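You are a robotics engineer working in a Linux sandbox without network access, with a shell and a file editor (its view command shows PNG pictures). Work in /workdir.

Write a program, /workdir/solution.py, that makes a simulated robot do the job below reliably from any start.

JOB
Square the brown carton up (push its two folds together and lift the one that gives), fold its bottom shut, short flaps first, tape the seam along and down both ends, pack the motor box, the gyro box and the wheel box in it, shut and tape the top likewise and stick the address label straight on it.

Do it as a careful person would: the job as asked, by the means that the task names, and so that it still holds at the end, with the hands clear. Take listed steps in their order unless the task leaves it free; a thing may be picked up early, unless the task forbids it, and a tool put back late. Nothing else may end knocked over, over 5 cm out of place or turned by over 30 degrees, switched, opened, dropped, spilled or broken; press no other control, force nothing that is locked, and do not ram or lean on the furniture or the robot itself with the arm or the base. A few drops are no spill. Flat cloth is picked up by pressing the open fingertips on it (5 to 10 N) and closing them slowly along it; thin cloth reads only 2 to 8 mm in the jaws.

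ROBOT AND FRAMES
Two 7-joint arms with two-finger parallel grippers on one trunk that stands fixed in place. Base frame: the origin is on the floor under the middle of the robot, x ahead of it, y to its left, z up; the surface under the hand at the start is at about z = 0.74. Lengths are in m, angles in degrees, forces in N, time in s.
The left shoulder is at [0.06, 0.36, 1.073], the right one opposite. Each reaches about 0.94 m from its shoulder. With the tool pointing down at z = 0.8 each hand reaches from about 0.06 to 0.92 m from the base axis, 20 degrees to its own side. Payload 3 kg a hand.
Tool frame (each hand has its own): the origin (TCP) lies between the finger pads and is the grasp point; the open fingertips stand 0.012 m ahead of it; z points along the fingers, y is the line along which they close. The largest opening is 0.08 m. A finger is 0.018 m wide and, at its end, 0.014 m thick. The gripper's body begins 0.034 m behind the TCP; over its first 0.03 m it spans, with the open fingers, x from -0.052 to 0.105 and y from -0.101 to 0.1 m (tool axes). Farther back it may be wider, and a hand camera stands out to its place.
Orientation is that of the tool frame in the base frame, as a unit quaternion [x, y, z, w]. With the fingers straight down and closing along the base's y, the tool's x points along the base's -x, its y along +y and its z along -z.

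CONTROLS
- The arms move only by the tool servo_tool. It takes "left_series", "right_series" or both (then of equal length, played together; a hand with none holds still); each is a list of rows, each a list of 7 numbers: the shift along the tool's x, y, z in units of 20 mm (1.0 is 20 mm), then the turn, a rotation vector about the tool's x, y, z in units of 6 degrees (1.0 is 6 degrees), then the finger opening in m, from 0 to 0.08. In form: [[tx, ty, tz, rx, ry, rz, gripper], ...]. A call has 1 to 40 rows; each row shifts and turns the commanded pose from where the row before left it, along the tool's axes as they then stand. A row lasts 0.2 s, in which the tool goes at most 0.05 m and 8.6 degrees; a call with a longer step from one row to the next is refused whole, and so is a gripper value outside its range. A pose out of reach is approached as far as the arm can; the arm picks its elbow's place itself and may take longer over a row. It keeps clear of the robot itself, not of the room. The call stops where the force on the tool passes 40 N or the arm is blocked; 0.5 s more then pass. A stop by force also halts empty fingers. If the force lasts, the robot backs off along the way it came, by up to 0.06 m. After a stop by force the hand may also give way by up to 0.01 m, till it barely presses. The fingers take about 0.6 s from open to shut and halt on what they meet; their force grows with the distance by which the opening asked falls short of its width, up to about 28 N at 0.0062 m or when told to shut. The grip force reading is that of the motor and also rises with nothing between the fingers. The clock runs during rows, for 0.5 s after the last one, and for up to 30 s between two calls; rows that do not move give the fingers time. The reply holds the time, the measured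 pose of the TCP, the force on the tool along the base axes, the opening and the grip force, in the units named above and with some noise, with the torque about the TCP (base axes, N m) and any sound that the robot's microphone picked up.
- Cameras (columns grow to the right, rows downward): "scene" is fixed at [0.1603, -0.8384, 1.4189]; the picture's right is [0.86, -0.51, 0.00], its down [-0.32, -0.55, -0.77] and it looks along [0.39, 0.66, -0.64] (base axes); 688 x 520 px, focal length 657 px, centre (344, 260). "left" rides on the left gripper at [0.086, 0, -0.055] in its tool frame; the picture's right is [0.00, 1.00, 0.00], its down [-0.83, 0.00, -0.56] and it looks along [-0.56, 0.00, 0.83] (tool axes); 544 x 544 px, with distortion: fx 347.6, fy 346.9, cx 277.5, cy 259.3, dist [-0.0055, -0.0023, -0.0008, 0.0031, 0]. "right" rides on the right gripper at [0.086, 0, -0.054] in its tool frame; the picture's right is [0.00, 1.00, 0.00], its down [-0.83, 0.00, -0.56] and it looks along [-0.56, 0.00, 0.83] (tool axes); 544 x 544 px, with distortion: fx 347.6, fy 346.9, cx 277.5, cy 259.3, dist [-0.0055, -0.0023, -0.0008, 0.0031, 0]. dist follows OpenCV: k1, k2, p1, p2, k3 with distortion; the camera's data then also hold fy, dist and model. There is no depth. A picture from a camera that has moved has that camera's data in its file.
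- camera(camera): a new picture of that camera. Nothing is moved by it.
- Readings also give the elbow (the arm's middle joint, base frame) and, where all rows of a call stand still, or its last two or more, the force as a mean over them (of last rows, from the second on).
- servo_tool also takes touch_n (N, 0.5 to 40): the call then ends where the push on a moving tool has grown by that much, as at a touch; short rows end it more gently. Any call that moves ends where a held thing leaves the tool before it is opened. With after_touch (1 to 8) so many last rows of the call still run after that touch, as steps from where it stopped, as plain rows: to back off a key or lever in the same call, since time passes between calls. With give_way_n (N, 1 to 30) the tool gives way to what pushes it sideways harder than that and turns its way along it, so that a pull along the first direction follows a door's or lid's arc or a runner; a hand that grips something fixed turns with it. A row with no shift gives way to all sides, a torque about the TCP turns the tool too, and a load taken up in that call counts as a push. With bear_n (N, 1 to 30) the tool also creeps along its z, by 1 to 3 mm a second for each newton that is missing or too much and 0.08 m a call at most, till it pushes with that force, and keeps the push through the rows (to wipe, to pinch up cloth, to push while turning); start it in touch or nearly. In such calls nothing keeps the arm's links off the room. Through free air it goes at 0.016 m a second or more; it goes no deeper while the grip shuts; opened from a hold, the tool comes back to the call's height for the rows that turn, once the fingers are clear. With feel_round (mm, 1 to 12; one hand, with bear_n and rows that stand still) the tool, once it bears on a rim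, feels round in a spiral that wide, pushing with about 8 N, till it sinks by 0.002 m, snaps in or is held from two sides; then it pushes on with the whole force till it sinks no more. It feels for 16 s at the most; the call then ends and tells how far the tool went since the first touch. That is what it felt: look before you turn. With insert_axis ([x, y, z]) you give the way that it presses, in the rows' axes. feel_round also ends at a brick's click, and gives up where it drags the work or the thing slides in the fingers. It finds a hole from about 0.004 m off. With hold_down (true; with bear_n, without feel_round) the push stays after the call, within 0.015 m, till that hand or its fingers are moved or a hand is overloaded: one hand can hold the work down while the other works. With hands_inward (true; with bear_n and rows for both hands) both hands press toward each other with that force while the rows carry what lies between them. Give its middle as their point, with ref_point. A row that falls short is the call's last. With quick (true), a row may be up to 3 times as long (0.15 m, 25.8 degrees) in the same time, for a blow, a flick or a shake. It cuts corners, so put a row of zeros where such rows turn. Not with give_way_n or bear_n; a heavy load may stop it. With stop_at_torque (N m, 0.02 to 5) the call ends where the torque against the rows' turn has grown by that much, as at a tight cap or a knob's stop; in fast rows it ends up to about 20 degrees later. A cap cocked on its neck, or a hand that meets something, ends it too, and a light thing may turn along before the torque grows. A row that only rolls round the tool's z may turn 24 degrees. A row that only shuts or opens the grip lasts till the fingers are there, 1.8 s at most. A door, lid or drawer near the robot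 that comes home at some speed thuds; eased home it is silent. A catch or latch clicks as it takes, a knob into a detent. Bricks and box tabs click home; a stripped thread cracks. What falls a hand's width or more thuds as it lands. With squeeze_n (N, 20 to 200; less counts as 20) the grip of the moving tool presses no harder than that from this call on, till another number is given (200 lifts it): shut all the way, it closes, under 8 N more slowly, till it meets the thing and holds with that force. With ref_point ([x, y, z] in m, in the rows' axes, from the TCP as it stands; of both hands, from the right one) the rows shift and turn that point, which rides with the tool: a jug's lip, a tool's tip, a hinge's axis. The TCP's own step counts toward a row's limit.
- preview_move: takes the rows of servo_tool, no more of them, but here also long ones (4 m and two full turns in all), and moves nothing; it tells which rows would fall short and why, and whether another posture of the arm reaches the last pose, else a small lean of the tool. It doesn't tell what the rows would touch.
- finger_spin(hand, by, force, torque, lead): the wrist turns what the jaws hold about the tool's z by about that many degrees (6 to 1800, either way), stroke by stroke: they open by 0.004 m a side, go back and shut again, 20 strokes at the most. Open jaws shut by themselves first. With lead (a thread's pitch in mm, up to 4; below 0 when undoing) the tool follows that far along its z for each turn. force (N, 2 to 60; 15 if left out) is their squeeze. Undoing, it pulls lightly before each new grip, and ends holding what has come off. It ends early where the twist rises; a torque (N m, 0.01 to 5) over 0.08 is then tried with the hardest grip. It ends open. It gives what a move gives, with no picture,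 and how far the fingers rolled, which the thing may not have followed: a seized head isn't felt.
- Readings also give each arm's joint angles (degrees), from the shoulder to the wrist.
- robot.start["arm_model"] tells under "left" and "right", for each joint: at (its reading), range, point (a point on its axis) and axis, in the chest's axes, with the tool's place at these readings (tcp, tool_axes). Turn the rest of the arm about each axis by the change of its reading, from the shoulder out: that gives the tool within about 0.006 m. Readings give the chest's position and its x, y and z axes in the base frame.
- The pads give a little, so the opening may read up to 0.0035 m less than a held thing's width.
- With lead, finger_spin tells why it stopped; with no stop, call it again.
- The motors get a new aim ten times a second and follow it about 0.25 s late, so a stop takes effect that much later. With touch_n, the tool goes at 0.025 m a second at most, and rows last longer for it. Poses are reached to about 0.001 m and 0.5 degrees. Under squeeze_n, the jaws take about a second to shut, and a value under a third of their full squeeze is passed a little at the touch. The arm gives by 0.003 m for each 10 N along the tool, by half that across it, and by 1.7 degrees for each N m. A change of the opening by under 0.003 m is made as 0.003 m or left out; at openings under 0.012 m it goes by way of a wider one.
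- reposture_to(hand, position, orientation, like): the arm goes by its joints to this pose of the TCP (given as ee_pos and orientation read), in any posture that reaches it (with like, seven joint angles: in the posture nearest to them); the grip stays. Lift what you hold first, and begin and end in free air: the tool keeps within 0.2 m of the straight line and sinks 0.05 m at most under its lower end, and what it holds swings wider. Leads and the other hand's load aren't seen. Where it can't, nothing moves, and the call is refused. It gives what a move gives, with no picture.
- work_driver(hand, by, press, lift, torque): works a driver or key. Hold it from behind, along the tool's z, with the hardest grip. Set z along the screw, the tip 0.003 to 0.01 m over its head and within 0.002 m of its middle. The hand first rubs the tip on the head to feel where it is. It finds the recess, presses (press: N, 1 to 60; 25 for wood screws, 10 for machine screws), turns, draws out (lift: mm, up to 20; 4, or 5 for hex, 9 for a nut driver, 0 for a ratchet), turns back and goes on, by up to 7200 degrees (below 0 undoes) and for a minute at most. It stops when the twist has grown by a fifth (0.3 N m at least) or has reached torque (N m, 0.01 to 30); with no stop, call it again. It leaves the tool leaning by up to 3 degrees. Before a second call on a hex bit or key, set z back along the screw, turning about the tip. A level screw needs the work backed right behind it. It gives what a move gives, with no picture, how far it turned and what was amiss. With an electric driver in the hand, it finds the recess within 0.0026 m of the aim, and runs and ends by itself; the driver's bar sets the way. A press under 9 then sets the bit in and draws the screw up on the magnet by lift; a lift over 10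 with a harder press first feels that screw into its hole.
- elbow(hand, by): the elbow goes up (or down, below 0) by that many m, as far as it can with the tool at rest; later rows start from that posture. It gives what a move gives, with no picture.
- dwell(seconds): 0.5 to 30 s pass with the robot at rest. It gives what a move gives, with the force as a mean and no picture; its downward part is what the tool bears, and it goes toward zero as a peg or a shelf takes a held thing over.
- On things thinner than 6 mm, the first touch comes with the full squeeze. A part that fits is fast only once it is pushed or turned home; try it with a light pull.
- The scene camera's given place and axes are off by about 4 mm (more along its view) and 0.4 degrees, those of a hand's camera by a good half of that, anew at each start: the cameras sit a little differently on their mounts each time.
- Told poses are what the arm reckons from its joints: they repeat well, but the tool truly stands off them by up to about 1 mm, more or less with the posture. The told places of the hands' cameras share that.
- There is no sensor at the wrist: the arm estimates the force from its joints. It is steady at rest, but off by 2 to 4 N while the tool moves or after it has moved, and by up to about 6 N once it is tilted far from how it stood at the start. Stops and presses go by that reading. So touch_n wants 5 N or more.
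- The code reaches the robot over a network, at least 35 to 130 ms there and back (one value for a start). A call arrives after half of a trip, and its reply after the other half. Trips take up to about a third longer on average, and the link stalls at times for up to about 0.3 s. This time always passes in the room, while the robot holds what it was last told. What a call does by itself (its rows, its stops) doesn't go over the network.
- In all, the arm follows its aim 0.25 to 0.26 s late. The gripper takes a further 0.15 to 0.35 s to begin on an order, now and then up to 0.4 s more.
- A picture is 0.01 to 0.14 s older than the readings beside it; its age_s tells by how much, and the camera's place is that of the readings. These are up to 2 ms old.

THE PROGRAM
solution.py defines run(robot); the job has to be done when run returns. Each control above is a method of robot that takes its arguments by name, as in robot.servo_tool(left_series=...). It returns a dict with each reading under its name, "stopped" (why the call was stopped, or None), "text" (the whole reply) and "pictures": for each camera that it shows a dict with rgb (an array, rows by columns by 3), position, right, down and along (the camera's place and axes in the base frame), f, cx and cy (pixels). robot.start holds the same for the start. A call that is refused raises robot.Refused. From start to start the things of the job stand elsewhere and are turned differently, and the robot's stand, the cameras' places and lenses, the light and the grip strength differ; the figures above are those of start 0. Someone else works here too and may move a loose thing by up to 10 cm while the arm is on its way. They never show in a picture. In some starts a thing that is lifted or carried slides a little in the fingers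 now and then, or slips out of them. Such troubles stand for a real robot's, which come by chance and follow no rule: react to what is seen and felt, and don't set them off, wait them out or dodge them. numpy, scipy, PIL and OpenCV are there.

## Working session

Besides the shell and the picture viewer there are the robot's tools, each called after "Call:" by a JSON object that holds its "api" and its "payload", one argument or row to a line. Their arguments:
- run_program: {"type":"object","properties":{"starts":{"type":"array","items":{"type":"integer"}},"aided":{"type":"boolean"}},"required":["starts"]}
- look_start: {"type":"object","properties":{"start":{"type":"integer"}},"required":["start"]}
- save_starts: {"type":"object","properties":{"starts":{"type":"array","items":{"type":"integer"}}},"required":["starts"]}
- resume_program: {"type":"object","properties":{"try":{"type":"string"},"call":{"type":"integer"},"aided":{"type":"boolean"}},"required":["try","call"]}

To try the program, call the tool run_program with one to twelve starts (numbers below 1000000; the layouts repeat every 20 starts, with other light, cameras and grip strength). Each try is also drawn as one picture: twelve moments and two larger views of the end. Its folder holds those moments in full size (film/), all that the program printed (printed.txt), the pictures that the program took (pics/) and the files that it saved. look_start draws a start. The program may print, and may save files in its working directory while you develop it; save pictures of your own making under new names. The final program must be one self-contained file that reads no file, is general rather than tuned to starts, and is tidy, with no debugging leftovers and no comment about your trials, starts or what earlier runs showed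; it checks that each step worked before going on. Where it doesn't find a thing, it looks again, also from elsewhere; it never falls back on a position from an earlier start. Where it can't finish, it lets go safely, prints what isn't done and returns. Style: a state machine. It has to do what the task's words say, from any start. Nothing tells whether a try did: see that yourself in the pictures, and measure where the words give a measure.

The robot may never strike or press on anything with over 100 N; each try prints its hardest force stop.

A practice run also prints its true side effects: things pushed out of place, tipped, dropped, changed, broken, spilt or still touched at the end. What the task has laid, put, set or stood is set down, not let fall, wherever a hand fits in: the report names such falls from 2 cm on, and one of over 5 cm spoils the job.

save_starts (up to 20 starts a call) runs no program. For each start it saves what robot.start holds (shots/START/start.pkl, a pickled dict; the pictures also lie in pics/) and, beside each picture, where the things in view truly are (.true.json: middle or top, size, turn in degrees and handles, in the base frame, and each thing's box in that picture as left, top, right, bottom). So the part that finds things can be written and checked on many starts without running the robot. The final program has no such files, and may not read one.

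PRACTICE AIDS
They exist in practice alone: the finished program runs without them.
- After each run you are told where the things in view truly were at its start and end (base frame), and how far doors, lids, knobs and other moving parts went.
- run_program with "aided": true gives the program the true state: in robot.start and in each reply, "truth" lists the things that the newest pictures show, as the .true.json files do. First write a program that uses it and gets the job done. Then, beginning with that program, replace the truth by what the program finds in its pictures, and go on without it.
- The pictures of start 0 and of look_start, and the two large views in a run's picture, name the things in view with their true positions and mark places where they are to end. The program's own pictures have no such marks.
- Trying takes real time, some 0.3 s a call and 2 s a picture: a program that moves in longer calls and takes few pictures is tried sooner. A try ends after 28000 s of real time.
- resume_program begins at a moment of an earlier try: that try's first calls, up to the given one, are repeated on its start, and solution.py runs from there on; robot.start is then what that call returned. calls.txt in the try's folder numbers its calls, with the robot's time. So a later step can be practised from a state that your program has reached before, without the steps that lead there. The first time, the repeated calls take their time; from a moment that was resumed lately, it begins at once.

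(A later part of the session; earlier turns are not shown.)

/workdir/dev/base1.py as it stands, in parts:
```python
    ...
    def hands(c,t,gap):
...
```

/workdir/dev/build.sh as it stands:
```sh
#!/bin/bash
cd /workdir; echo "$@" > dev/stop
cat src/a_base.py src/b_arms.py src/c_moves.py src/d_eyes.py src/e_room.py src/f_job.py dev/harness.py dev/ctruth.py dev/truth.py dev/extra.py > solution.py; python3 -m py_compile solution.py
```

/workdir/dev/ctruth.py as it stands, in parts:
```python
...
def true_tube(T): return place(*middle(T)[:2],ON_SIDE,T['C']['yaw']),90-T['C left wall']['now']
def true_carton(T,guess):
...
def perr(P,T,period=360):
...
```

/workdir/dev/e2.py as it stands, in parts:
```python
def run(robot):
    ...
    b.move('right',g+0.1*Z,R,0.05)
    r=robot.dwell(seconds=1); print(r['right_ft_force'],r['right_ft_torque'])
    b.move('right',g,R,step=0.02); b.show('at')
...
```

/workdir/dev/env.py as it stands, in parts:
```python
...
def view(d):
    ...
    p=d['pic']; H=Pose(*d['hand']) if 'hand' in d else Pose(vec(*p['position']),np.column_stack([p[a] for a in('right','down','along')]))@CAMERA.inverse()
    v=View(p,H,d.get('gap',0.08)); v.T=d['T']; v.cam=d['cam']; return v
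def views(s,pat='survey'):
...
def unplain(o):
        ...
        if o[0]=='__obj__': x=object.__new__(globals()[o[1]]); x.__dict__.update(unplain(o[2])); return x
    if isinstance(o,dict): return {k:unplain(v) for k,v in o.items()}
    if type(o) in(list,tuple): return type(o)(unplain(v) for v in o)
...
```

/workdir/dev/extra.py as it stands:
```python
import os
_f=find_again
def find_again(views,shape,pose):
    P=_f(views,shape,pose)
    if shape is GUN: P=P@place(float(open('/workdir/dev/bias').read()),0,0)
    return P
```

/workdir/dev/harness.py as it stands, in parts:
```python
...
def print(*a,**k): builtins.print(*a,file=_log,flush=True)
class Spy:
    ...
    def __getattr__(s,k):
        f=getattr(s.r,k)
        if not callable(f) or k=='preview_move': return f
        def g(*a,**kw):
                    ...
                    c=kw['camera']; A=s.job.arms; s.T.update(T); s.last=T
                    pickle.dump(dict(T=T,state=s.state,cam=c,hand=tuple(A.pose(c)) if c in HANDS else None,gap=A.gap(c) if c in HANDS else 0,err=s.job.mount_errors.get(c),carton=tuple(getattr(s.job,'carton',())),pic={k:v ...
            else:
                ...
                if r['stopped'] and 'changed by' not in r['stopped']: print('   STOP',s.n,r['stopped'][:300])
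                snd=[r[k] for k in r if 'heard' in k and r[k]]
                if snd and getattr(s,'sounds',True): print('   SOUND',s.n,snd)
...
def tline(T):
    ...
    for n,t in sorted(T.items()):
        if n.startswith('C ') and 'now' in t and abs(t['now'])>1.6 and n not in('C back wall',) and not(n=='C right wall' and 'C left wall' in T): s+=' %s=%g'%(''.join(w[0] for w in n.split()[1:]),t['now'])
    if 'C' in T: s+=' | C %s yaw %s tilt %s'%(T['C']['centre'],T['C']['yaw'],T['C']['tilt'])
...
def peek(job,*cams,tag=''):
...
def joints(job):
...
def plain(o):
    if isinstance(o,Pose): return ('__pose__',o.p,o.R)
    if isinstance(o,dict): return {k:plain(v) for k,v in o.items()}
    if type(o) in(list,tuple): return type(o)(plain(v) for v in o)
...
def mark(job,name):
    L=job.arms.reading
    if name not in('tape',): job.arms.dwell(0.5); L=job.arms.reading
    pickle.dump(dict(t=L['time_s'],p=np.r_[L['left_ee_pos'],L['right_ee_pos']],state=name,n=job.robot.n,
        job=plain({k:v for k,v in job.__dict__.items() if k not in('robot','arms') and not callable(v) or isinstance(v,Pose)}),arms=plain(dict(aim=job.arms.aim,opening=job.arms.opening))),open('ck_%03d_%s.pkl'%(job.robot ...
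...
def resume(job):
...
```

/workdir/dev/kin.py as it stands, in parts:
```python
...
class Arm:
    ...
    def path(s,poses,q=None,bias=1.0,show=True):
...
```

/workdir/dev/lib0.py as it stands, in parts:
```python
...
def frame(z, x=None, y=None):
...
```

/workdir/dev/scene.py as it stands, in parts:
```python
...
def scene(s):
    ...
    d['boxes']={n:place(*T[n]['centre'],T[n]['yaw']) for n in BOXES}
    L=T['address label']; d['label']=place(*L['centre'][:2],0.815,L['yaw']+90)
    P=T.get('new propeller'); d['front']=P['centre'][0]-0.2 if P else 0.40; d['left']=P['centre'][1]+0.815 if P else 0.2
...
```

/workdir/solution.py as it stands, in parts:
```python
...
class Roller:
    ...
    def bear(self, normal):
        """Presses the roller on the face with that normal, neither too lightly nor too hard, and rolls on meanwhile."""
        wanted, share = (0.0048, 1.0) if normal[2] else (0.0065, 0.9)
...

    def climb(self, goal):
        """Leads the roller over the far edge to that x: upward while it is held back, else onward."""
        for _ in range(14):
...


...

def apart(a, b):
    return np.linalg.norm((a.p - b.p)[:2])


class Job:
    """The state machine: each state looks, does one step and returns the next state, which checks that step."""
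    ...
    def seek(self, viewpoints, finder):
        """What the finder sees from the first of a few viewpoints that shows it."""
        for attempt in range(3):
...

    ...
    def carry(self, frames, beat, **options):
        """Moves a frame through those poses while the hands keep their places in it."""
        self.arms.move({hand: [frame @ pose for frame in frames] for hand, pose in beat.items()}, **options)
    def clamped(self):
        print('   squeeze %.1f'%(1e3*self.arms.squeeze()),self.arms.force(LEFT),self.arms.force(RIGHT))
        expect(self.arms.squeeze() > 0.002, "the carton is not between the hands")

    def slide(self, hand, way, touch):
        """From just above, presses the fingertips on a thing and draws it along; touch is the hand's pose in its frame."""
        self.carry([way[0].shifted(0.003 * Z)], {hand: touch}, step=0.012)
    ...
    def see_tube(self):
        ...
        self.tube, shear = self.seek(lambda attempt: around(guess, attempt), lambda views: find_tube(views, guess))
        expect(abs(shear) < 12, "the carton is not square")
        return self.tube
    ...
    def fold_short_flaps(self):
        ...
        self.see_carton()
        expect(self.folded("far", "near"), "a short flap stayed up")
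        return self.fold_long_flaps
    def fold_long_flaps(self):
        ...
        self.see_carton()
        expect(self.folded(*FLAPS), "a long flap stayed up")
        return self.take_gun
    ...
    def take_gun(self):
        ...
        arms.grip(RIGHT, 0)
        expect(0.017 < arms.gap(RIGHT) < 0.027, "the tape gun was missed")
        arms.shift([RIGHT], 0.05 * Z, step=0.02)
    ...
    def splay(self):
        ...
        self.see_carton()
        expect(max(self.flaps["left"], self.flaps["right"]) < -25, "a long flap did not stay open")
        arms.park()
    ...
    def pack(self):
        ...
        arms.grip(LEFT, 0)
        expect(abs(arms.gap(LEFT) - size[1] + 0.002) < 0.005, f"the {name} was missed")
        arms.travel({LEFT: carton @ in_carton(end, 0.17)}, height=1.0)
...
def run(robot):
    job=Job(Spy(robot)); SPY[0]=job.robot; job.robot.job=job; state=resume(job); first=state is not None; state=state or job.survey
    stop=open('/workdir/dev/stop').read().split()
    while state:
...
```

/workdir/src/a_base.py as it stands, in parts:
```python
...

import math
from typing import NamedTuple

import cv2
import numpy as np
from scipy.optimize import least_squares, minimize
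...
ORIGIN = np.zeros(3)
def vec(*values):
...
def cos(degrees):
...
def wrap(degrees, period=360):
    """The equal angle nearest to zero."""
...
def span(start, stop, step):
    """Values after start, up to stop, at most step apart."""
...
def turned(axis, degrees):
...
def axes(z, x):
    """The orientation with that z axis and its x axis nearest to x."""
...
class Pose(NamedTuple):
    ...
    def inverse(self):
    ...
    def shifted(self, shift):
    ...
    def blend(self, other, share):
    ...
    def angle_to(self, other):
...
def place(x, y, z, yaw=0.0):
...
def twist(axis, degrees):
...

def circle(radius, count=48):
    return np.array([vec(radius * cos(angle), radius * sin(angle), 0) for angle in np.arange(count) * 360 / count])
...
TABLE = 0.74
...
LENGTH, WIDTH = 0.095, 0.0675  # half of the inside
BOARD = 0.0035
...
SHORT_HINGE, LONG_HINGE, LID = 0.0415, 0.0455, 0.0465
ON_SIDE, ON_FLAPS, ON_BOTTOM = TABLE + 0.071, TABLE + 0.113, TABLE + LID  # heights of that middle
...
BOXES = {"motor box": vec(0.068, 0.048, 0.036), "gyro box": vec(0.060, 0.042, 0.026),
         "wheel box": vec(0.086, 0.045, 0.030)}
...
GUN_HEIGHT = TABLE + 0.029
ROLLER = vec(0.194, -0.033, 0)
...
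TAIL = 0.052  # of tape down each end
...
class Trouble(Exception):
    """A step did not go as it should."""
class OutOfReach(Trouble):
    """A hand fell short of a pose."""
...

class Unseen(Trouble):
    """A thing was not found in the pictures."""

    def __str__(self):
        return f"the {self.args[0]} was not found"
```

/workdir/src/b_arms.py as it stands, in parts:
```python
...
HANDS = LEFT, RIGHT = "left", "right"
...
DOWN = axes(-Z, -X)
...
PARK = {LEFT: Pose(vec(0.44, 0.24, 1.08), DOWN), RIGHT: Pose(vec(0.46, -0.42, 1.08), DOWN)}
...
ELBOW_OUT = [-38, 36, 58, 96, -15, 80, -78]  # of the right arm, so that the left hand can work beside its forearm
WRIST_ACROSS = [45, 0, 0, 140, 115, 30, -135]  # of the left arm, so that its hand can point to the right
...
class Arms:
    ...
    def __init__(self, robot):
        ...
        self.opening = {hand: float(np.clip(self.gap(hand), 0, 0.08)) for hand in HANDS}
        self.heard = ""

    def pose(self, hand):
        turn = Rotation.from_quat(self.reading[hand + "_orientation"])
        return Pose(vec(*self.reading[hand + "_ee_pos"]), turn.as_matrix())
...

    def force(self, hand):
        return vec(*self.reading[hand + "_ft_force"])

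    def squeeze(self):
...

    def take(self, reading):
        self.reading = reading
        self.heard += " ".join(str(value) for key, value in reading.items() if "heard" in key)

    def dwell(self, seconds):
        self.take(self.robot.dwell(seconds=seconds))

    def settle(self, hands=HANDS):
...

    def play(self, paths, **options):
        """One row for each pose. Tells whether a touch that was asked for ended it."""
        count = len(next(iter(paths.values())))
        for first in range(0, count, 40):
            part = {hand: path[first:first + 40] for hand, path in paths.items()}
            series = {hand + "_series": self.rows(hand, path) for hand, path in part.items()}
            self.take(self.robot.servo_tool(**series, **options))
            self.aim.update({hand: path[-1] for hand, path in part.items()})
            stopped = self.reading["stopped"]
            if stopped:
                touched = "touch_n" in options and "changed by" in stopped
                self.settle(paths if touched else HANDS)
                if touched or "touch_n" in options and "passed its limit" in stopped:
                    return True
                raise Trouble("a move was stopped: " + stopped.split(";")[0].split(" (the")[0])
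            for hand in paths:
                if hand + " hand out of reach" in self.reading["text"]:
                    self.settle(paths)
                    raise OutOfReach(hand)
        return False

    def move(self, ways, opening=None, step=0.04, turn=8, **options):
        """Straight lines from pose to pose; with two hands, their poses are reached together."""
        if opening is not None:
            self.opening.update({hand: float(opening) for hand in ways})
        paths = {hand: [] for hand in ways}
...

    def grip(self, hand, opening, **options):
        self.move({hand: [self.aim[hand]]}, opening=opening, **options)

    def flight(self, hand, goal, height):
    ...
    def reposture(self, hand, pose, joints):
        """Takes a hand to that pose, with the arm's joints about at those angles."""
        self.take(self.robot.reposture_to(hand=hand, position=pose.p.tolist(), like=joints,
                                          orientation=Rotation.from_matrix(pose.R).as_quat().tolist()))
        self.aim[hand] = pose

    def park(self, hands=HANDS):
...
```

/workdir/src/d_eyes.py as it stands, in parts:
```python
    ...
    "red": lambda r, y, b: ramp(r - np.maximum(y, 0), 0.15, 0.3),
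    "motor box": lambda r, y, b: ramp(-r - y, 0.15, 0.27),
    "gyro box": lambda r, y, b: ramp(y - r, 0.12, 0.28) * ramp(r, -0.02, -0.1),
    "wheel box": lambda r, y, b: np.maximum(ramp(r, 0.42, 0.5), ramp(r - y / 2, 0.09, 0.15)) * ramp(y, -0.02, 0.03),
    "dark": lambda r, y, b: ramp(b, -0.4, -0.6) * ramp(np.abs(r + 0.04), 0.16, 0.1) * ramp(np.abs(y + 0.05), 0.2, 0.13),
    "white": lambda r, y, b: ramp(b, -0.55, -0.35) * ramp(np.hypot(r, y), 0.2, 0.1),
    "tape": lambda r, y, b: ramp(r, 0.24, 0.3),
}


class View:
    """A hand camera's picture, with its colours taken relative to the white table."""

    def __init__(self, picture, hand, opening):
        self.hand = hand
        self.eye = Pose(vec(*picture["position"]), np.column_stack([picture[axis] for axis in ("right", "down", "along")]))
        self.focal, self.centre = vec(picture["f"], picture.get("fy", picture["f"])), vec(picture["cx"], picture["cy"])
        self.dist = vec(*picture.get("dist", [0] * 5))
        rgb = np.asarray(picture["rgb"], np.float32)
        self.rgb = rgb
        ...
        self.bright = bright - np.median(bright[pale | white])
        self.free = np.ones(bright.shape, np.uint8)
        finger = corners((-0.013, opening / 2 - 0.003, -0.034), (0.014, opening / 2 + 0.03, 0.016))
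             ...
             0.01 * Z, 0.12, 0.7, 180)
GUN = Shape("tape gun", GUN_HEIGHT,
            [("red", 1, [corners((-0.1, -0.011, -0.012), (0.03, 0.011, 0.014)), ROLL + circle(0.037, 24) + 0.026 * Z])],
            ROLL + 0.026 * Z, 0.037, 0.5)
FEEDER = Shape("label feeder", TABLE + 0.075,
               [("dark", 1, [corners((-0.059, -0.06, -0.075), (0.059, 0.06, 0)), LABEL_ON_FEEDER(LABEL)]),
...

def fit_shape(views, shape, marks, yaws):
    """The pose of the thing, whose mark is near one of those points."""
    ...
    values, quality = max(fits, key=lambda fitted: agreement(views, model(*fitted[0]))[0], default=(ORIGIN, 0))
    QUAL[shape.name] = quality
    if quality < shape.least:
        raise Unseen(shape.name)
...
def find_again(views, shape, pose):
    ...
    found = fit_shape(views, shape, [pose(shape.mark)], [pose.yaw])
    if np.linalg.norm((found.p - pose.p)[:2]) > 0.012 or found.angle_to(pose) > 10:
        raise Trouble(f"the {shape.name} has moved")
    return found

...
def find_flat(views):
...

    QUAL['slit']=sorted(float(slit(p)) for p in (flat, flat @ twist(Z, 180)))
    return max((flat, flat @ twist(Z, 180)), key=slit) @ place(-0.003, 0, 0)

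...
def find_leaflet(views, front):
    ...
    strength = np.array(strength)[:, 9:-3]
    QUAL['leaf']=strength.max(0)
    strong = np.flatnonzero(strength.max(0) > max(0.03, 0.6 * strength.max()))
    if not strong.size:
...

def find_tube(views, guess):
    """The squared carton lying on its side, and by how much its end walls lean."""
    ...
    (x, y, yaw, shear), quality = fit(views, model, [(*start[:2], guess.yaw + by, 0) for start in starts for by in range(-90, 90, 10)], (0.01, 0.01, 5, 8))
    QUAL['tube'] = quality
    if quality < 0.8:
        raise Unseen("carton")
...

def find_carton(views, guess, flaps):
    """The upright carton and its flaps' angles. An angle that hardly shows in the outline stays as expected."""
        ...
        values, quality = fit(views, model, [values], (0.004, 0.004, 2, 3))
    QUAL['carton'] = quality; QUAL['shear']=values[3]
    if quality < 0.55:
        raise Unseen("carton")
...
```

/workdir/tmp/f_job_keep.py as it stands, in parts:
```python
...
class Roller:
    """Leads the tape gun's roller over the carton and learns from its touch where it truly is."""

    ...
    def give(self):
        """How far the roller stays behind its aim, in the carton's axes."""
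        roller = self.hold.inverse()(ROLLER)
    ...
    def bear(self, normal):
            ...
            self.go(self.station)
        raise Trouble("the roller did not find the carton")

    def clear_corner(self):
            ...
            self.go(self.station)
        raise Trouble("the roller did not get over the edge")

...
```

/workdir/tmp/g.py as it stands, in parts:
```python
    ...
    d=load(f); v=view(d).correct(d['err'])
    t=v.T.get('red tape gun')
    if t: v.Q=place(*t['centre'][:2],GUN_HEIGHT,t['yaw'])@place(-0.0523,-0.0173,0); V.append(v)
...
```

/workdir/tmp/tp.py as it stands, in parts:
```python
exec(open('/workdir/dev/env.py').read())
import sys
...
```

```bash
cd /workdir && cp -r src src_old_064 && python3 - <<'E'
def sub(f,a,b):
    s=open(f).read(); assert s.count(a)==1,(f,a,s.count(a)); open(f,'w').write(s.replace(a,b))
sub('src/a_base.py','''import math
from typing''','''import math
import re
from collections import Counter
from contextlib import contextmanager, suppress
from typing''')
sub('src/a_base.py','''class Unseen(Trouble):''','''class Lost(Trouble):
    """A thing has slipped out of the hands."""


class Unseen(Trouble):''')
sub('src/a_base.py','''        return f"the {self.args[0]} was not found"
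''','''        return f"the {self.args[0]} was not found"


def expect(condition, trouble, kind=Trouble):
    if not condition:
        raise kind(trouble)
''')
sub('src/a_base.py','''def circle(''','''def apart(a, b):
    return np.linalg.norm((a.p - b.p)[:2])


def circle(''')
s=open('src/b_arms.py').read()
a=s.index('    def play(self'); b=s.index('    def move(self')
s=s[:a]+'''    def play(self, paths, **options):
        """One row for each pose. Tells whether a touch that was asked for ended it."""
        count = len(next(iter(paths.values())))
        for first in range(0, count, 40):
            part = {hand: path[first:first + 40] for hand, path in paths.items()}
            holding = [hand for hand in part if self.holds(hand)]
            self.order("servo_tool", **{hand + "_series": self.rows(hand, path) for hand, path in part.items()}, **options)
            stopped = self.reading["stopped"] or ""
            row = re.search(r"row (\\d+)", stopped)
            gone = int(row[1]) - 1 if row else 40
            self.trail.append(({hand: [self.aim[hand], *path[:gone]] for hand, path in part.items()}, dict(self.opening)))
            self.aim.update({hand: path[-1] for hand, path in part.items()})
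            touched = "touch_n" in options and "force on the tool" in stopped
            short = [hand for hand in part if hand + " hand out of reach" in self.reading["text"]]
            if stopped or short:
                self.settle(HANDS if stopped and "changed by" not in stopped else part)
            expect(all(map(self.holds, holding)), "a thing has slipped out of the fingers", Lost)
            if touched:
                return True
            expect(not stopped, "a move was " + stopped.split(";")[0].split(" (the")[0])
            if short:
                raise OutOfReach(short[0])
        return False

'''+s[b:]
s=s.replace('''        self.heard = ""

    def pose''','''        self.heard = ""
        self.trail = []

    def pose''')
s=s.replace('''    def force(self, hand):
        return vec(*self.reading[hand + "_ft_force"])
''','''    def holds(self, hand):
        """Whether the shut fingers are kept apart by something thick."""
        return self.opening[hand] == 0 and self.gap(hand) > 0.012
''')
s=s.replace('''    def take(self, reading):
        self.reading = reading
        self.heard += " ".join(str(value) for key, value in reading.items() if "heard" in key)

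    def dwell(self, seconds):
        self.take(self.robot.dwell(seconds=seconds))
''','''    def order(self, control, **arguments):
        try:
            self.reading = getattr(self.robot, control)(**arguments)
        except self.robot.Refused as refusal:
            raise Trouble(f"the robot refused: {refusal}") from None
        self.heard += " ".join(str(value) for key, value in self.reading.items() if "heard" in key)

    def dwell(self, seconds):
        self.order("dwell", seconds=seconds)
''')
s=s.replace('''        self.take(self.robot.reposture_to(hand=hand, position=pose.p.tolist(), like=joints,
                                          orientation=Rotation.from_matrix(pose.R).as_quat().tolist()))
        self.aim[hand] = pose
''','''        self.order("reposture_to", hand=hand, position=pose.p.tolist(), like=joints,
                   orientation=Rotation.from_matrix(pose.R).as_quat().tolist())
        if self.reading["stopped"]:
            self.settle()
            raise Trouble(f"the {hand} arm was stopped while it changed its posture")
        self.aim[hand] = pose
''')
s=s.replace('''    def grip(self, hand, opening, **options):
        self.move({hand: [self.aim[hand]]}, opening=opening, **options)
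''','''    def grip(self, hand, opening):
        self.opening[hand] = float(opening)
        self.order("servo_tool", **{hand + "_series": self.rows(hand, [self.aim[hand]])})
        self.trail.append(({hand: [self.aim[hand]]}, dict(self.opening)))

    @contextmanager
    def undone_on_trouble(self):
        """If something goes wrong within, the hands go back the way they came, and so put back what they hold."""
        self.trail = []
        try:
            yield
        except Lost:
            raise
        except Trouble:
            for ways, openings in self.trail[::-1]:
                for hand in ways:
                    if self.opening[hand] != openings[hand]:
                        self.grip(hand, openings[hand])
                self.move({hand: way[::-1] for hand, way in ways.items()}, step=0.02, turn=8.5)
            raise
''')
open('src/b_arms.py','w').write(s)

# eyes
sub('src/d_eyes.py','''    def __init__(self, picture, hand, opening):
        self.hand = hand
''','''    def __init__(self, picture, hand, opening, white=None):
        self.hand = hand
''')
s=open('src/d_eyes.py').read()
a=s.index('        rgb = np.asarray(picture'); b=s.index('        self.free = np.ones')
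s=s[:a]+'''        light = np.log(cv2.GaussianBlur(np.asarray(picture["rgb"], np.float32), (0, 0), 0.8) + 8)
        tones = np.stack([light[..., 0] - light[..., 1], light[..., 1] - light[..., 2], light[..., 1]])
        self.white = table_tones(tones, picture["rgb"]) if white is None else white
        self.red, self.yellow, self.bright = tones - self.white[:, None, None]
'''+s[b:].replace('np.ones(bright.shape','np.ones(self.bright.shape',1)
s=s.replace('''class View:''','''def table_tones(tones, rgb):
    """The redness, yellowness and brightness of the white table."""
    red, yellow, bright = tones
    pale = (np.abs(red - 0.05) < 0.14) & (np.abs(yellow - 0.1) < 0.17) & (bright > np.percentile(bright, 97) - 0.5)
    white = pale & (np.max(rgb, 2) < 250)
    if white.sum() < 2000:
        white = bright >= np.percentile(bright, 90)
    return np.array([np.median(red[white]), np.median(yellow[white]), np.median(bright[pale | white])], np.float32)


class View:''')
s=s.replace('''    "tape": lambda r, y, b: ramp(r, 0.24, 0.3),
''','')
for l in ("    QUAL[shape.name] = quality\n","QUAL={}\n","    QUAL['slit']=sorted(float(slit(p)) for p in (flat, flat @ twist(Z, 180)))\n","    QUAL['leaf']=strength.max(0)\n","    QUAL['tube'] = quality\n","    QUAL['carton'] = quality; QUAL['shear']=values[3]\n"):
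    assert l in s,l; s=s.replace(l,'')
s=s.replace('''    if np.linalg.norm((found.p - pose.p)[:2]) > 0.012 or found.angle_to(pose) > 10:
        raise Trouble(f"the {shape.name} has moved")
''','''    expect(apart(found, pose) < 0.012 and found.angle_to(pose) < 10, f"the {shape.name} has moved")
''')
s+='''

def find_in_hand(view, name, held):
    """The pose of a box in the frame of the hand, in which it may have slid or tipped from held."""
    def pose(x, z, pitch):
        return Pose(held.p + vec(x, 0, z), turned(Y, pitch) @ held.R)

    body = corners(-BOXES[name] / 2, BOXES[name] / 2)
    guesses = [(x, z, pitch) for x in (-0.01, 0, 0.01) for z in (0, 0.005) for pitch in range(-30, 31, 10)]
    values, quality = fit([view], lambda *values: [(name, 1, [(view.hand @ pose(*values))(body)])], guesses, (0.004, 0.004, 5))
    expect(quality > 0.15, name, Unseen)
    return pose(*values)


def tape_shows(views, face, xs):
    """Whether, at each of those x, the middle of a face differs in colour from its two sides in one of the views."""
    strips = [np.linspace(y - 0.009, y + 0.009, 9) for y in (-0.046, 0, 0.046)]
    points = face(np.stack(np.meshgrid(xs, np.concatenate(strips), [0], indexing="ij"), -1)[:, :, 0])
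    contrasts = []
    for view in views:
        tones = np.array([view.sample(image, points) for image in (view.red, view.yellow / 2)])
        contrasts.append(np.hypot(*np.median(tones.reshape(2, -1, 3, 9), 3) @ vec(-0.5, 1, -0.5)))
    return (np.array(contrasts) > 0.022).any(0).all()


def is_taped(views, carton):
    """Whether tape runs along the lid and down both ends; the first view faces the far end, the other the near one."""
    ends = [carton @ Pose(outward * (LENGTH + BOARD) + LID * Z, axes(outward, -Z)) for outward in (X, -X)]
    return (tape_shows(views, carton.shifted(LID * Z), np.linspace(-0.085, 0.085, 9))
            and all(tape_shows([view], end, (0.014, 0.022, 0.03)) for view, end in zip(views, ends)))
'''
open('src/d_eyes.py','w').write(s)
E
cat > src/f_job.py <<'E'

# ---------------------------------------------------------------- the job

class Roller:
    """Leads the tape gun's roller over the carton and learns from its touch where it truly is."""

    def __init__(self, arms, carton, station):
        self.arms, self.carton, self.station = arms, carton, station
        self.shift = 0.0  # of the carton along its seam
        self.slid = 0.0  # how much farther the gun sticks out of the hand than it should

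    def go(self, *stations):
        """Through those stations of (x, z, lean); after a stop it goes on from where it is, once."""
        way = [self.carton @ pose.shifted(self.shift * X) @ GUN_GRIP.shifted(-self.slid * X)
               for pose in gun_way(self.station, *stations)]
        self.station = stations[-1]
        try:
            self.arms.move({RIGHT: way + way[-1:]})
        except Lost:
            raise
        except Trouble:
            reached = min(range(len(way)), key=lambda i: np.linalg.norm(way[i].p - self.arms.aim[RIGHT].p))
            self.arms.move({RIGHT: way[reached:] + way[-1:]}, step=0.004)

    def give(self):
        """How far the roller stays behind its aim, in the carton's axes."""
        roller = GUN_GRIP.inverse()(ROLLER)
        return (self.arms.pose(RIGHT)(roller) - self.arms.aim[RIGHT](roller)) @ self.carton.R

    def bear(self, normal):
        """Presses the roller on the face with that normal, neither too lightly nor too hard, and rolls on meanwhile."""
        for _ in range(6):
            excess = self.give() @ normal - (0.0048 if normal[2] else 0.0065)
            if abs(excess) < 0.0013:
                return
            excess = np.clip(excess, -0.0055, 0.012)
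            self.shift += normal[0] * excess / 0.9
            self.slid += normal[2] * excess / cos(self.station[2])
            self.go(self.station + 0.0015 * vec(-normal[2], normal[0], 0))
        raise Trouble("the roller did not find the carton")

    def climb(self, goal):
        """Leads the roller over the far edge to that x: upward while it is held back, else onward."""
        for _ in range(14):
            if self.give()[0] > 0.003:
                self.slid += 0.003
                self.go(self.station)
            elif self.station[0] > goal:
                self.go(self.station - 0.004 * X)
            else:
                return
        raise Trouble("the roller did not get over the edge")

    def cut(self):
        """Tips the gun forward till its blade is heard to part the tape."""
        x, z, lean = self.station
        self.arms.heard = ""
        for by in range(8, 29, 4):
            self.go((x, z - 0.0004 * (by + 2), lean + by))
            if "snap" in self.arms.heard:
                return
        raise Trouble("the tape was not cut")

    def leave(self):
        """Takes the gun off the carton, up and to the right."""
        x, z, lean = self.station
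        clear = x + math.copysign(0.028, x) * (z < LID)
        self.go((clear, z, lean), (clear, LID + 0.05, 0.6 * lean), (np.clip(x, -LENGTH, LENGTH), LID + 0.08, 0))
        self.arms.shift([RIGHT], vec(-x, -0.15, 0))


STEPS = ("square the carton up", "fold the bottom shut", "tape the bottom", *(f"pack the {name}" for name in BOXES),
         "fold the top shut", "tape the top", "stick the label on")
PACKING = {"motor box": (-1, -0.002), "gyro box": (-1, 0.021), "wheel box": (1, -0.002)}  # the end and the hand's height
MOST_TROUBLES = 4  # in one state at one stage of the job


class Job:
    """The state machine. A state looks, checks the step before it, does its own and returns the next state.

    After trouble the job goes on with self.fallback, which is the same state unless that has named another.
    """

    def __init__(self, robot):
        self.robot = robot
        self.arms = Arms(robot)
        self.mount_errors = dict.fromkeys(HANDS, ORIGIN)
        self.whites = dict.fromkeys(HANDS)
        self.room = self.flat = self.tube = self.carton = self.flaps = self.bench = self.fallback = None
        self.end = "bottom"
        self.done = set()
        self.visits, self.troubles = Counter(), Counter()
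        self.visit = 0

    def run(self):
        state = self.survey
        while state:
            state = self.step(state)
        self.let_go()
        undone = [step for step in STEPS if step not in self.done]
        print("Not done: " + ", ".join(undone) + "." if undone else "The job is done.")

    def step(self, state):
        stage = state.__name__, self.end, sum(step.startswith("pack") for step in self.done)
        self.visits[stage] += 1
        self.visit, self.fallback = self.visits[stage], state
        try:
            return state()
        except Trouble as trouble:
            print(f"{state.__name__}: {trouble}")
            self.troubles[stage] += 1
            return self.fallback if self.troubles[stage] < MOST_TROUBLES else None

    def let_go(self):
        """Sets down what a hand still holds and takes the hands away."""
        arms = self.arms
        with suppress(Trouble):
            for hand in filter(arms.holds, HANDS):
                arms.shift([hand], (TABLE + 0.012 - arms.aim[hand].p[2]) * Z, touch_n=6)
                arms.grip(hand, min(arms.gap(hand) + 0.02, 0.08))
        with suppress(Trouble):
            arms.park()

    # -- looking

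    def picture(self, hand):
        picture = self.robot.camera(camera=hand)["pictures"][hand]
        view = View(picture, self.arms.pose(hand), self.arms.gap(hand), self.whites[hand])
        self.whites[hand] = view.white
        return view.correct(self.mount_errors[hand])

    def look(self, viewpoints):
        self.arms.travel({hand: within_reach(hand, pose) for hand, pose in viewpoints.items()}, opening=0.08)
        return [self.picture(hand) for hand in viewpoints]

    def seek(self, viewpoints, finder):
        """What the finder sees from the first of a few viewpoints that shows it."""
        for attempt in range(2):
            with suppress(Unseen):
                return finder(self.look(viewpoints(attempt)))
        return finder(self.look(viewpoints(2)))

    def see(self, hand, shape, last_seen):
        return self.seek(lambda attempt: {hand: above(last_seen(shape.mark), attempt)},
                         lambda views: find_near(views, shape, last_seen))

    def see_flat(self):
        self.flat = self.seek(lambda attempt: {RIGHT: above(self.flat.p + 0.03 * X, attempt)}, find_flat)
        return self.flat

    def see_tube(self):
        guess = self.tube
        self.tube, shear = self.seek(lambda attempt: around(guess, attempt), lambda views: find_tube(views, guess))
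        expect(abs(shear) < 12, "the carton is not square")
        return self.tube

    def see_carton(self):
        for _ in range(2):
            guess = self.carton
            self.carton, self.flaps = self.seek(lambda attempt: around(guess, attempt),
                                                lambda views: find_carton(views, guess, self.flaps))
            if apart(guess, self.carton) < 0.04:
                break
        return self.carton

    def check(self, condition, trouble, fallback):
        if not condition:
            self.fallback = fallback
            raise Trouble(trouble)

    # -- moving

    def work(self, frame, beats, **options):
        return self.arms.move(at(frame, beats), **options)

    def reach(self, frame, beat, **options):
        self.arms.travel({hand: frame @ pose for hand, pose in beat.items()}, **options)

    def carry(self, frames, beat, **options):
        """Moves a frame through those poses while the hands keep their places in it."""
        self.arms.move({hand: [frame @ pose for frame in frames] for hand, pose in beat.items()}, **options)

    def check_clamp(self):
        expect(self.arms.squeeze() > 0.002, "the carton is not between the hands", Lost)

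    def slide(self, hand, way, touch):
        """From just above, presses the fingertips on a thing and draws it along; touch is the hand's pose in its frame."""
        self.carry([way[0].shifted(0.003 * Z)], {hand: touch}, step=0.012)
        self.carry([way[0].shifted(-0.005 * Z)], {hand: touch}, step=0.003)
        self.carry([frame.shifted(-0.005 * Z) for frame in between(way)], {hand: touch})
        self.arms.shift([hand], 0.04 * Z, step=0.015)

    def shift_box(self, name, way, touch, opening):
        self.arms.travel({LEFT: (way[0] @ touch).shifted(0.05 * Z)}, opening=opening)
        find_again([self.picture(LEFT)], box_shape(name), self.room.boxes[name])
        self.slide(LEFT, way, touch)
        self.room.boxes[name] = self.see(LEFT, box_shape(name), way[-1])

    # -- states: making ready

    def survey(self):
        aside = (0, 0.05, -0.05)[(self.visit - 1) % 3]
        views = []
        for x, elevation in ((0.45, 84), (0.66, 78)):
            views += self.look({hand: viewpoint(vec(x, y + aside, TABLE), 180, elevation, 0.5)
                                for hand, y in ((LEFT, 0.06), (RIGHT, -0.34))})
        for hand, own in zip(HANDS, (views[0::2], views[1::2])):
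            error = find_mount_error(own)
            self.mount_errors[hand] = self.mount_errors[hand] + error
            for view in own:
                view.correct(error)
        front, left = find_table(views)
        self.flat = find_flat(views)
        self.room = Room(front, left, find_leaflet(views, front), find(views, GUN, WORK_X, (-0.7, -0.2)),
                         find(views, FEEDER, WORK_X, (-0.25, 0.35)),
                         {name: find(views, box_shape(name), WORK_X, (-0.3, 0.35)) for name in BOXES})
        self.arms.park()
        return self.make_room

    def make_room(self):
        self.fallback = self.survey
        shift = self.visit <= 6 and self.room.box_in_the_way(self.flat)
        if not shift:
            self.arms.park([LEFT])
            return self.place_flat
        self.shift_box(*shift)
        return self.make_room

    def place_flat(self):
        self.fallback = self.survey
        flat = self.see_flat()
        way = [level(flat), *self.room.place_to_square(flat).way]
        if apart(flat, way[-1]) < 0.004 and flat.angle_to(way[-1]) < 2 or self.visit > 6:
            return self.square_up
        touch = Pose(vec(0, 0, TABLE + 0.023), turned(Z, -way[0].blend(way[-1], 0.5).yaw) @ DOWN)
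        self.arms.travel({RIGHT: (way[0] @ touch).shifted(0.05 * Z)}, opening=0.08)
        self.picture(RIGHT)
        last = way[-1].p - way[-2].p
        beyond = place(*(way[-1].p + last * 0.003 / max(np.linalg.norm(last), 0.003)),
                       way[-1].yaw + np.clip(wrap(way[-1].yaw - way[0].yaw), -3, 3))
        self.slide(RIGHT, way + [beyond], touch)
        self.flat = way[-1].shifted(TABLE * Z)
        return self.place_flat

    # -- states: squaring the carton and standing it up

    def square_up(self):
        arms, flat = self.arms, self.flat
        self.fallback = self.survey
        self.reach(flat.shifted(0.05 * Z), at_both_folds(), opening=0.04)
        self.picture(LEFT); self.picture(RIGHT)
        self.work(flat.shifted(0.008 * Z), [at_both_folds()], step=0.02)
        self.work(flat, [at_both_folds()], step=0.003)
        self.work(flat, [{LEFT: backstop(-0.007)}], step=0.0015, touch_n=6)
        floor = (flat.inverse() @ arms.aim[LEFT]).p[2] - backstop().p[2] + 0.0003
        self.work(flat, [{LEFT: backstop(floor), RIGHT: at_fold(0.138, 0.0082)}], step=0.004)
        self.tube, self.fallback = flat @ TUBE_ON_FLAT, self.place_tube
        for stretch in ((2, 48, 2), (48, 58, 1), (58, 68, 1), (68, 98, 2)):
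            beats = [{LEFT: backstop(floor + rise), RIGHT: at_fold(x, z)} for x, z, rise in map(opening_arc, span(*stretch))]
            try:
                self.work(flat, beats)
            except Trouble:
                self.work(flat, beats, step=0.002)
        away = (-0.02 * X, -0.03 * X + 0.08 * Z, -0.08 * X + 0.22 * Z)
        self.work(flat, [{LEFT: beats[-1][LEFT].shifted(by)} for by in away])
        self.work(flat, [{RIGHT: at_fold(*opening_arc(angle)[:2])} for angle in span(98, 130, 2)])
        arms.dwell(10)
        self.work(flat, [{RIGHT: at_fold(*opening_arc(angle)[:2])} for angle in span(130, 90, 5)])
        arms.shift([RIGHT], flat.R @ vec(0.02, 0, 0.05), step=0.01)
        return self.place_tube

    def place_tube(self):
        self.fallback = self.turn_to_bench if self.carton else self.survey
        tube = self.see_tube()
        self.done.add("square the carton up")
        self.fallback = self.place_tube
        goal = self.room.place_to_tip(tube).way[0].shifted(ON_SIDE * Z)
        if apart(tube, goal) < 0.004 and tube.angle_to(goal) < 2 or self.visit > 2:
            return self.stand_up
        self.arms.park()
        self.reach(tube, tube_hold(0.025, 0.06), opening=HOLD_OPENING)
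        with self.arms.undone_on_trouble():
            self.work(tube, [tube_hold(0.015)], step=0.02)
            self.work(tube, [tube_hold(-0.004)], step=0.004)
            self.check_clamp()
            self.carry(between([tube, tube.shifted(0.09 * Z), goal.shifted(0.09 * Z)]), tube_hold(-0.004))
            self.check_clamp()
            self.work(goal, [tube_hold(-0.004, 0.012)], step=0.012)
            self.work(goal, [tube_hold(-0.004)], step=0.004)
        self.tube = goal
        self.work(goal, [tube_hold(0.015)], step=0.006)
        self.work(goal, [tube_hold(0.025, 0.06)])
        return self.place_tube

    def stand_up(self):
        tube, goal = self.tube, self.room.place_to_stand().way[0].shifted(ON_FLAPS * Z)
        lifted, stood = tube.shifted(0.12 * Z), goal @ twist(X, -90)
        self.carton, self.flaps, self.fallback = goal @ twist(Z, 180), dict.fromkeys(FLAPS, 0), self.place_tube
        self.arms.park()
        self.reach(tube.shifted(0.1 * Z), tube_clamp(0.03), opening=CLAMP_OPENING)
        with self.arms.undone_on_trouble():
            self.work(tube, [tube_clamp(0.018)], step=0.025)
            self.work(tube, [tube_clamp(-0.004)], step=0.004)
            self.work(lifted, [tube_clamp(-0.004)], step=0.012)
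            self.check_clamp()
            self.carry([lifted.blend(goal.shifted(0.08 * Z), share) @ twist(X, -90 * share) for share in span(0, 1, 1 / 18)],
                       tube_clamp(-0.004))
            self.check_clamp()
            self.work(stood.shifted(0.015 * Z), [tube_clamp(-0.004)], step=0.015)
            self.work(stood, [tube_clamp(-0.004)], step=0.005)
        self.fallback = self.turn_to_bench
        self.work(stood, [tube_clamp(0.018)], step=0.006)
        self.work(stood.shifted(0.15 * Z), [tube_clamp(0.05)])
        self.arms.park()
        return self.turn_to_bench

    def turn_to_bench(self):
        arms, carton = self.arms, self.see_carton()
        bench = self.bench = self.bench or self.room.bench("bottom").way[0].shifted(ON_FLAPS * Z)
        if apart(carton, bench) < 0.012 and carton.angle_to(bench) < 5 or self.visit > 4:
            return self.fold_short_flaps
        arms.travel({LEFT: PARK[LEFT], RIGHT: carton @ flap_pinch(0.06)}, opening=0.04)
        with arms.undone_on_trouble():
            self.work(carton, [{RIGHT: flap_pinch()}], step=0.02)
            arms.grip(RIGHT, 0)
            self.carry([carton, *between([carton, bench])], {RIGHT: flap_pinch(0.012)})
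            self.work(bench, [{RIGHT: flap_pinch()}], step=0.004)
        self.carton = bench
        arms.grip(RIGHT, 0.025)
        self.work(bench, [{RIGHT: flap_pinch(0.07)}])
        return self.turn_to_bench

    # -- states: shutting an end

    def folded(self, *flaps):
        return all(self.flaps[flap] > 25 for flap in flaps)

    def fold_short_flaps(self):
        arms = self.arms
        carton = self.see_carton() if self.end == "top" or self.visit > 1 else self.carton
        way = [(0.03, 0.042), (0.03, -0.007)]
        if self.end == "bottom":
            way += [(0.026, -0.022), (0.02, -0.03), (0.014, -0.034)]
        arms.park()
        arms.reposture(RIGHT, within_reach(RIGHT, carton @ on_short_flaps(-0.018, 0.19)[RIGHT]), ELBOW_OUT)
        self.reach(carton, on_short_flaps(-0.018, 0.1), opening=SHORT_OPENING)
        with arms.undone_on_trouble():
            self.work(carton, [on_short_flaps(-0.016, 0.042)], step=0.02)
            self.work(carton, [on_short_flaps(*stop) for stop in way], step=0.005)
        arms.dwell(6)
        self.work(carton, [on_short_flaps(*stop) for stop in way[::-1]], step=0.008)
        self.work(carton, [on_short_flaps(0.03, 0.055), on_short_flaps(-0.01, 0.1)])
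        arms.travel({LEFT: PARK[LEFT]})
        self.flaps.update(far=60, near=60)
        return self.fold_long_flaps

    def fold_long_flaps(self):
        arms, carton = self.arms, self.see_carton()
        self.check(self.folded("far", "near"), "a short flap stayed up", self.fold_short_flaps)
        first = min(self.flaps["left"], self.flaps["right"], 0) - 14
        arms.park()
        if self.end == "bottom":
            self.reach(carton, on_long_flaps(first, 0.07), opening=0.06)
            self.work(carton, [on_long_flaps(first)], step=0.02)
            self.work(carton, [on_long_flaps(angle) for angle in span(first, 55, 5)])
        else:
            self.reach(carton, {LEFT: on_both_short_flaps(0.09), RIGHT: on_long_flaps(first, 0.08)[RIGHT].shifted(-0.01 * Y)}, opening=0.08)
            self.work(carton, [{LEFT: on_both_short_flaps(-0.004), RIGHT: on_long_flaps(first)[RIGHT]}], step=0.008)
            self.work(carton, [{RIGHT: on_long_flaps(angle)[RIGHT]} for angle in span(first, 55, 5)])
            way = [on_both_short_flaps(0.09).shifted(0.02 * Y), on_long_flaps(first - 6, 0.08)[LEFT].shifted(0.01 * Y), on_long_flaps(first - 6)[LEFT]]
            self.work(carton, [{LEFT: pose} for pose in way], step=0.015)
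            self.work(carton, [{LEFT: on_long_flaps(angle)[LEFT]} for angle in span(first - 6, 55, 5)])
        self.flaps.update(left=50, right=50)
        self.work(carton, [on_long_flaps(angle) for angle in span(55, 92, 5)])
        arms.dwell(4)
        self.work(carton, [on_long_flaps(angle) for angle in span(92, 30, 10)] + [on_long_flaps(25, 0.08)])
        return self.take_gun

    # -- states: taping an end

    def take_gun(self):
        arms, room, carton = self.arms, self.room, self.see_carton()
        self.check(self.folded(*FLAPS), "a long flap stayed up", self.fold_long_flaps)
        self.done.add(f"fold the {self.end} shut")
        arms.park()
        room.gun = self.see(RIGHT, GUN, room.gun)
        arms.travel({LEFT: carton @ across_seam(0.08), RIGHT: (room.gun @ GUN_GRIP).shifted(0.07 * Z)}, opening=0.06)
        room.gun = find_again([self.picture(RIGHT)], GUN, room.gun)
        with arms.undone_on_trouble():
            arms.move({LEFT: [carton @ across_seam(-0.012)], RIGHT: [room.gun @ GUN_GRIP]}, step=0.006)
            arms.grip(RIGHT, 0)
            expect(0.017 < arms.gap(RIGHT) < 0.027, "the tape gun was missed")
            arms.shift([RIGHT], 0.05 * Z, step=0.02)
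        return self.tape

    def tape(self):
        arms, carton = self.arms, self.carton
        self.fallback = self.put_gun_back
        self.picture(RIGHT)
        start = (LENGTH + BOARD + 0.03, LID + 0.06, 10)
        arms.travel({RIGHT: (carton @ gun_at(0.08, LID + 0.07, 0) @ GUN_GRIP).shifted(-0.18 * carton.R[:, 1])}, height=1.1)
        arms.move({RIGHT: [carton @ gun_at(*start) @ GUN_GRIP]}, step=0.03)
        self.picture(RIGHT)
        roller = Roller(arms, carton, start)
        try:
            self.roll_tape_on(roller)
        finally:
            roller.leave()
        return self.put_gun_back

    def roll_tape_on(self, roller):
        """Up the far end, along the seam and down the near end, while the left hand holds the carton."""
        carton, end, top = self.carton, LENGTH + BOARD, LID
        roller.go((end + 0.025, top - TAIL - 0.006, FAR_LEAN), (end + 0.005, top - TAIL, FAR_LEAN))
        roller.bear(X)
        roller.go((end + 0.005, top - 0.003, FAR_LEAN), (end + 0.005, top + 0.013, FAR_LEAN))
        roller.climb(end - 0.009)
        roller.go((end - 0.013, top + 0.0065, FAR_LEAN))
        roller.bear(Z)
        roller.go((end - 0.075, top + 0.0065, FAR_LEAN))
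        self.work(carton, [{LEFT: across_seam(0.05)}], step=0.015)
        way = [across_seam(0.05).shifted(0.1 * Y), beside_seam(0.04).shifted(0.04 * Y), beside_seam(0.01)]
        self.work(carton, [{LEFT: pose} for pose in way], opening=0.08)
        self.work(carton, [{LEFT: beside_seam(-0.009)}], step=0.005)
        roller.go((-0.03, top + 0.007, -10), (-end + 0.025, top + 0.0055, -38), (-end + 0.012, top + 0.0055, -46))
        roller.bear(Z)
        roller.go((-end + 0.002, top + 0.0055, -50), (-end - 0.007, top + 0.009, -55), (-end - 0.013, top + 0.002, -55),
                  (-end - 0.011, top - 0.006, -55), (-end - 0.006, top - 0.012, -55))
        roller.bear(-X)
        roller.go((-end - 0.006, top - TAIL + 0.004, -55))
        roller.cut()

    def put_gun_back(self):
        arms, hand = self.arms, self.room.gun @ GUN_GRIP
        if arms.holds(RIGHT):
            arms.travel({RIGHT: hand.shifted(0.06 * Z)}, height=1.1)
            self.picture(RIGHT)
            arms.move({RIGHT: [hand]}, step=0.008)
            arms.grip(RIGHT, 0.05)
            arms.shift([RIGHT], 0.08 * Z)
        arms.park()
        self.flaps = dict.fromkeys(FLAPS, 90)
        return self.check_tape

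    def check_tape(self):
        carton = self.see_carton()
        taped = any(is_taped(self.look(facing_ends(carton, attempt)), carton) for attempt in range(3))
        self.check(taped and min(self.flaps.values()) > 70, "the tape does not hold the seam from end to end", self.take_gun)
        self.done.add(f"tape the {self.end}")
        return self.turn_over if self.end == "bottom" else self.take_label

    # -- states: packing

    def turn_over(self):
        arms = self.arms
        carton = self.see_carton() if self.visit > 1 else self.carton
        upright, goal = carton @ twist(Y, 180), self.room.bench("top").way[0].shifted(ON_BOTTOM * Z)
        lifted, high = carton.shifted(0.1 * Z), place(0.53, -0.17, 0.985, 10)
        arms.park()
        arms.reposture(LEFT, upright.shifted(0.17 * Z) @ side_clamp(-25, 0.05)[LEFT], WRIST_ACROSS)
        self.reach(upright.shifted(0.07 * Z), side_clamp(-30, 0.04), opening=0.06, height=0)
        with arms.undone_on_trouble():
            self.work(upright, [side_clamp(-45, 0.02)], step=0.02)
            self.work(upright, [side_clamp(-45, -0.006)], step=0.004)
            self.carry([pose @ twist(Y, 180) for pose in (lifted, high)], side_clamp(-45, -0.006), step=0.015)
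            self.check_clamp()
            self.work(high @ twist(Y, 180), [side_clamp(lean, -0.006) for lean in span(-45, -1, 5)])
            self.carry([high @ twist(Y, angle) for angle in span(-180, 0, 6)], side_clamp(-1, -0.006))
            self.work(high, [side_clamp(lean, -0.006) for lean in span(0, 30, 5)])
            self.check_clamp()
            self.carry([goal.shifted(rise * Z) for rise in (0.13, 0.02)], side_clamp(30, -0.006), step=0.015)
            self.work(goal, [side_clamp(30, -0.006)], step=0.004)
        self.carton, self.flaps, self.end, self.fallback = goal, dict.fromkeys(FLAPS, 0), "top", self.splay
        self.work(goal, [side_clamp(30, 0.02)], step=0.006)
        self.work(goal.shifted(0.16 * Z), [side_clamp(30, 0.06)])
        arms.park()
        return self.splay

    def splay(self):
        """Bends the long top flaps outward, so that a hand fits between them."""
        arms, carton = self.arms, self.see_carton()
        arms.park()
        self.reach(carton, in_long_flaps(16, 0.05), opening=0.06)
        with arms.undone_on_trouble():
            self.work(carton, [in_long_flaps(16)], step=0.01)
            self.work(carton, [in_long_flaps(angle) for angle in span(16, -85, 6)])
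        arms.dwell(5)
        self.flaps.update(left=-47, right=-47)
        self.work(carton, [in_long_flaps(angle) for angle in span(-85, -15, 10)] + [in_long_flaps(-15, 0.07)])
        return self.pack

    def pack(self):
        arms, room, carton = self.arms, self.room, self.see_carton()
        self.check(max(self.flaps["left"], self.flaps["right"]) < -25, "a long flap did not stay open", self.splay)
        name = next(iter(room.boxes))
        size, shape, (end, height) = BOXES[name], box_shape(name), PACKING[name]
        arms.park()
        room.boxes[name] = self.see(LEFT, shape, room.boxes[name])
        arms.travel({LEFT: room.grasp(name, carton)[0].shifted(0.06 * Z)}, opening=size[1] + GRASP_SLACK)
        room.boxes[name] = find_again([self.picture(LEFT)], shape, room.boxes[name])
        hand, _ = room.grasp(name, carton)
        held = hand.inverse() @ room.boxes[name]
        with arms.undone_on_trouble():
            arms.move({LEFT: [hand.shifted(0.03 * Z), hand]}, step=0.012)
            arms.grip(LEFT, 0)
            expect(abs(arms.gap(LEFT) - size[1] + 0.002) < 0.005, f"the {name} was missed")
            arms.travel({LEFT: carton @ in_carton(end, 0.17)}, height=1.0)
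            seen = find_in_hand(self.picture(LEFT), name, held)
            print('   in hand', np.round(1e3*(seen.p-held.p),1), round(seen.angle_to(held),1))
            self.work(carton, [{LEFT: in_carton(end, 0.06)}], step=0.02)
            self.work(carton, [{LEFT: in_carton(end, height)}], step=0.005)
            print('   give', np.round(1e3*(arms.pose(LEFT).p-arms.aim[LEFT].p),1), arms.reading['left_ft_force'])
        arms.grip(LEFT, size[1] + 0.006)
        self.work(carton, [{LEFT: in_carton(end, 0.16)}], step=0.02)
        self.picture(LEFT)
        del room.boxes[name]
        self.done.add(f"pack the {name}")
        return self.pack if room.boxes else self.fold_short_flaps

    # -- states: the label

    def take_label(self):
        arms = self.arms
        arms.park()
        self.room.feeder = self.see(LEFT, FEEDER, self.room.feeder)
        label = self.room.feeder @ LABEL_ON_FEEDER
        arms.travel({LEFT: label @ on_label(-0.075, 0.05, 38)}, opening=0.06)
        self.picture(LEFT)
        self.work(label, [{LEFT: on_label(-0.065, 0.018, 38)}], step=0.015)
        self.work(label, [{LEFT: on_label(-0.031, 0.018, 38)}], step=0.006)
        arms.grip(LEFT, 0)
        self.work(label, [{LEFT: on_label(-0.028, 0.045, 38)}, {LEFT: on_label(-0.02, 0.09, 38)}], step=0.006)
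        self.picture(LEFT)
        return self.stick_label

    def stick_label(self):
        arms = self.arms
        spot = self.carton @ place(0, 0.032, LID)
        arms.travel({LEFT: spot @ on_label(-0.011, 0.09, 42)}, height=1.0)
        self.picture(LEFT)
        way = ((-0.011, 0.063, 42), (-0.021, 0.05, 45), (-0.028, 0.035, 49), (-0.0314, 0.021, 52))
        self.work(spot, [{LEFT: on_label(*stop)} for stop in way], step=0.004)
        arms.travel({RIGHT: spot @ label_press(0.06, 0.05, 35)}, opening=0.02, height=1.0)
        self.work(spot, [{RIGHT: label_press(0.03, 0.012, 35)}], step=0.01)
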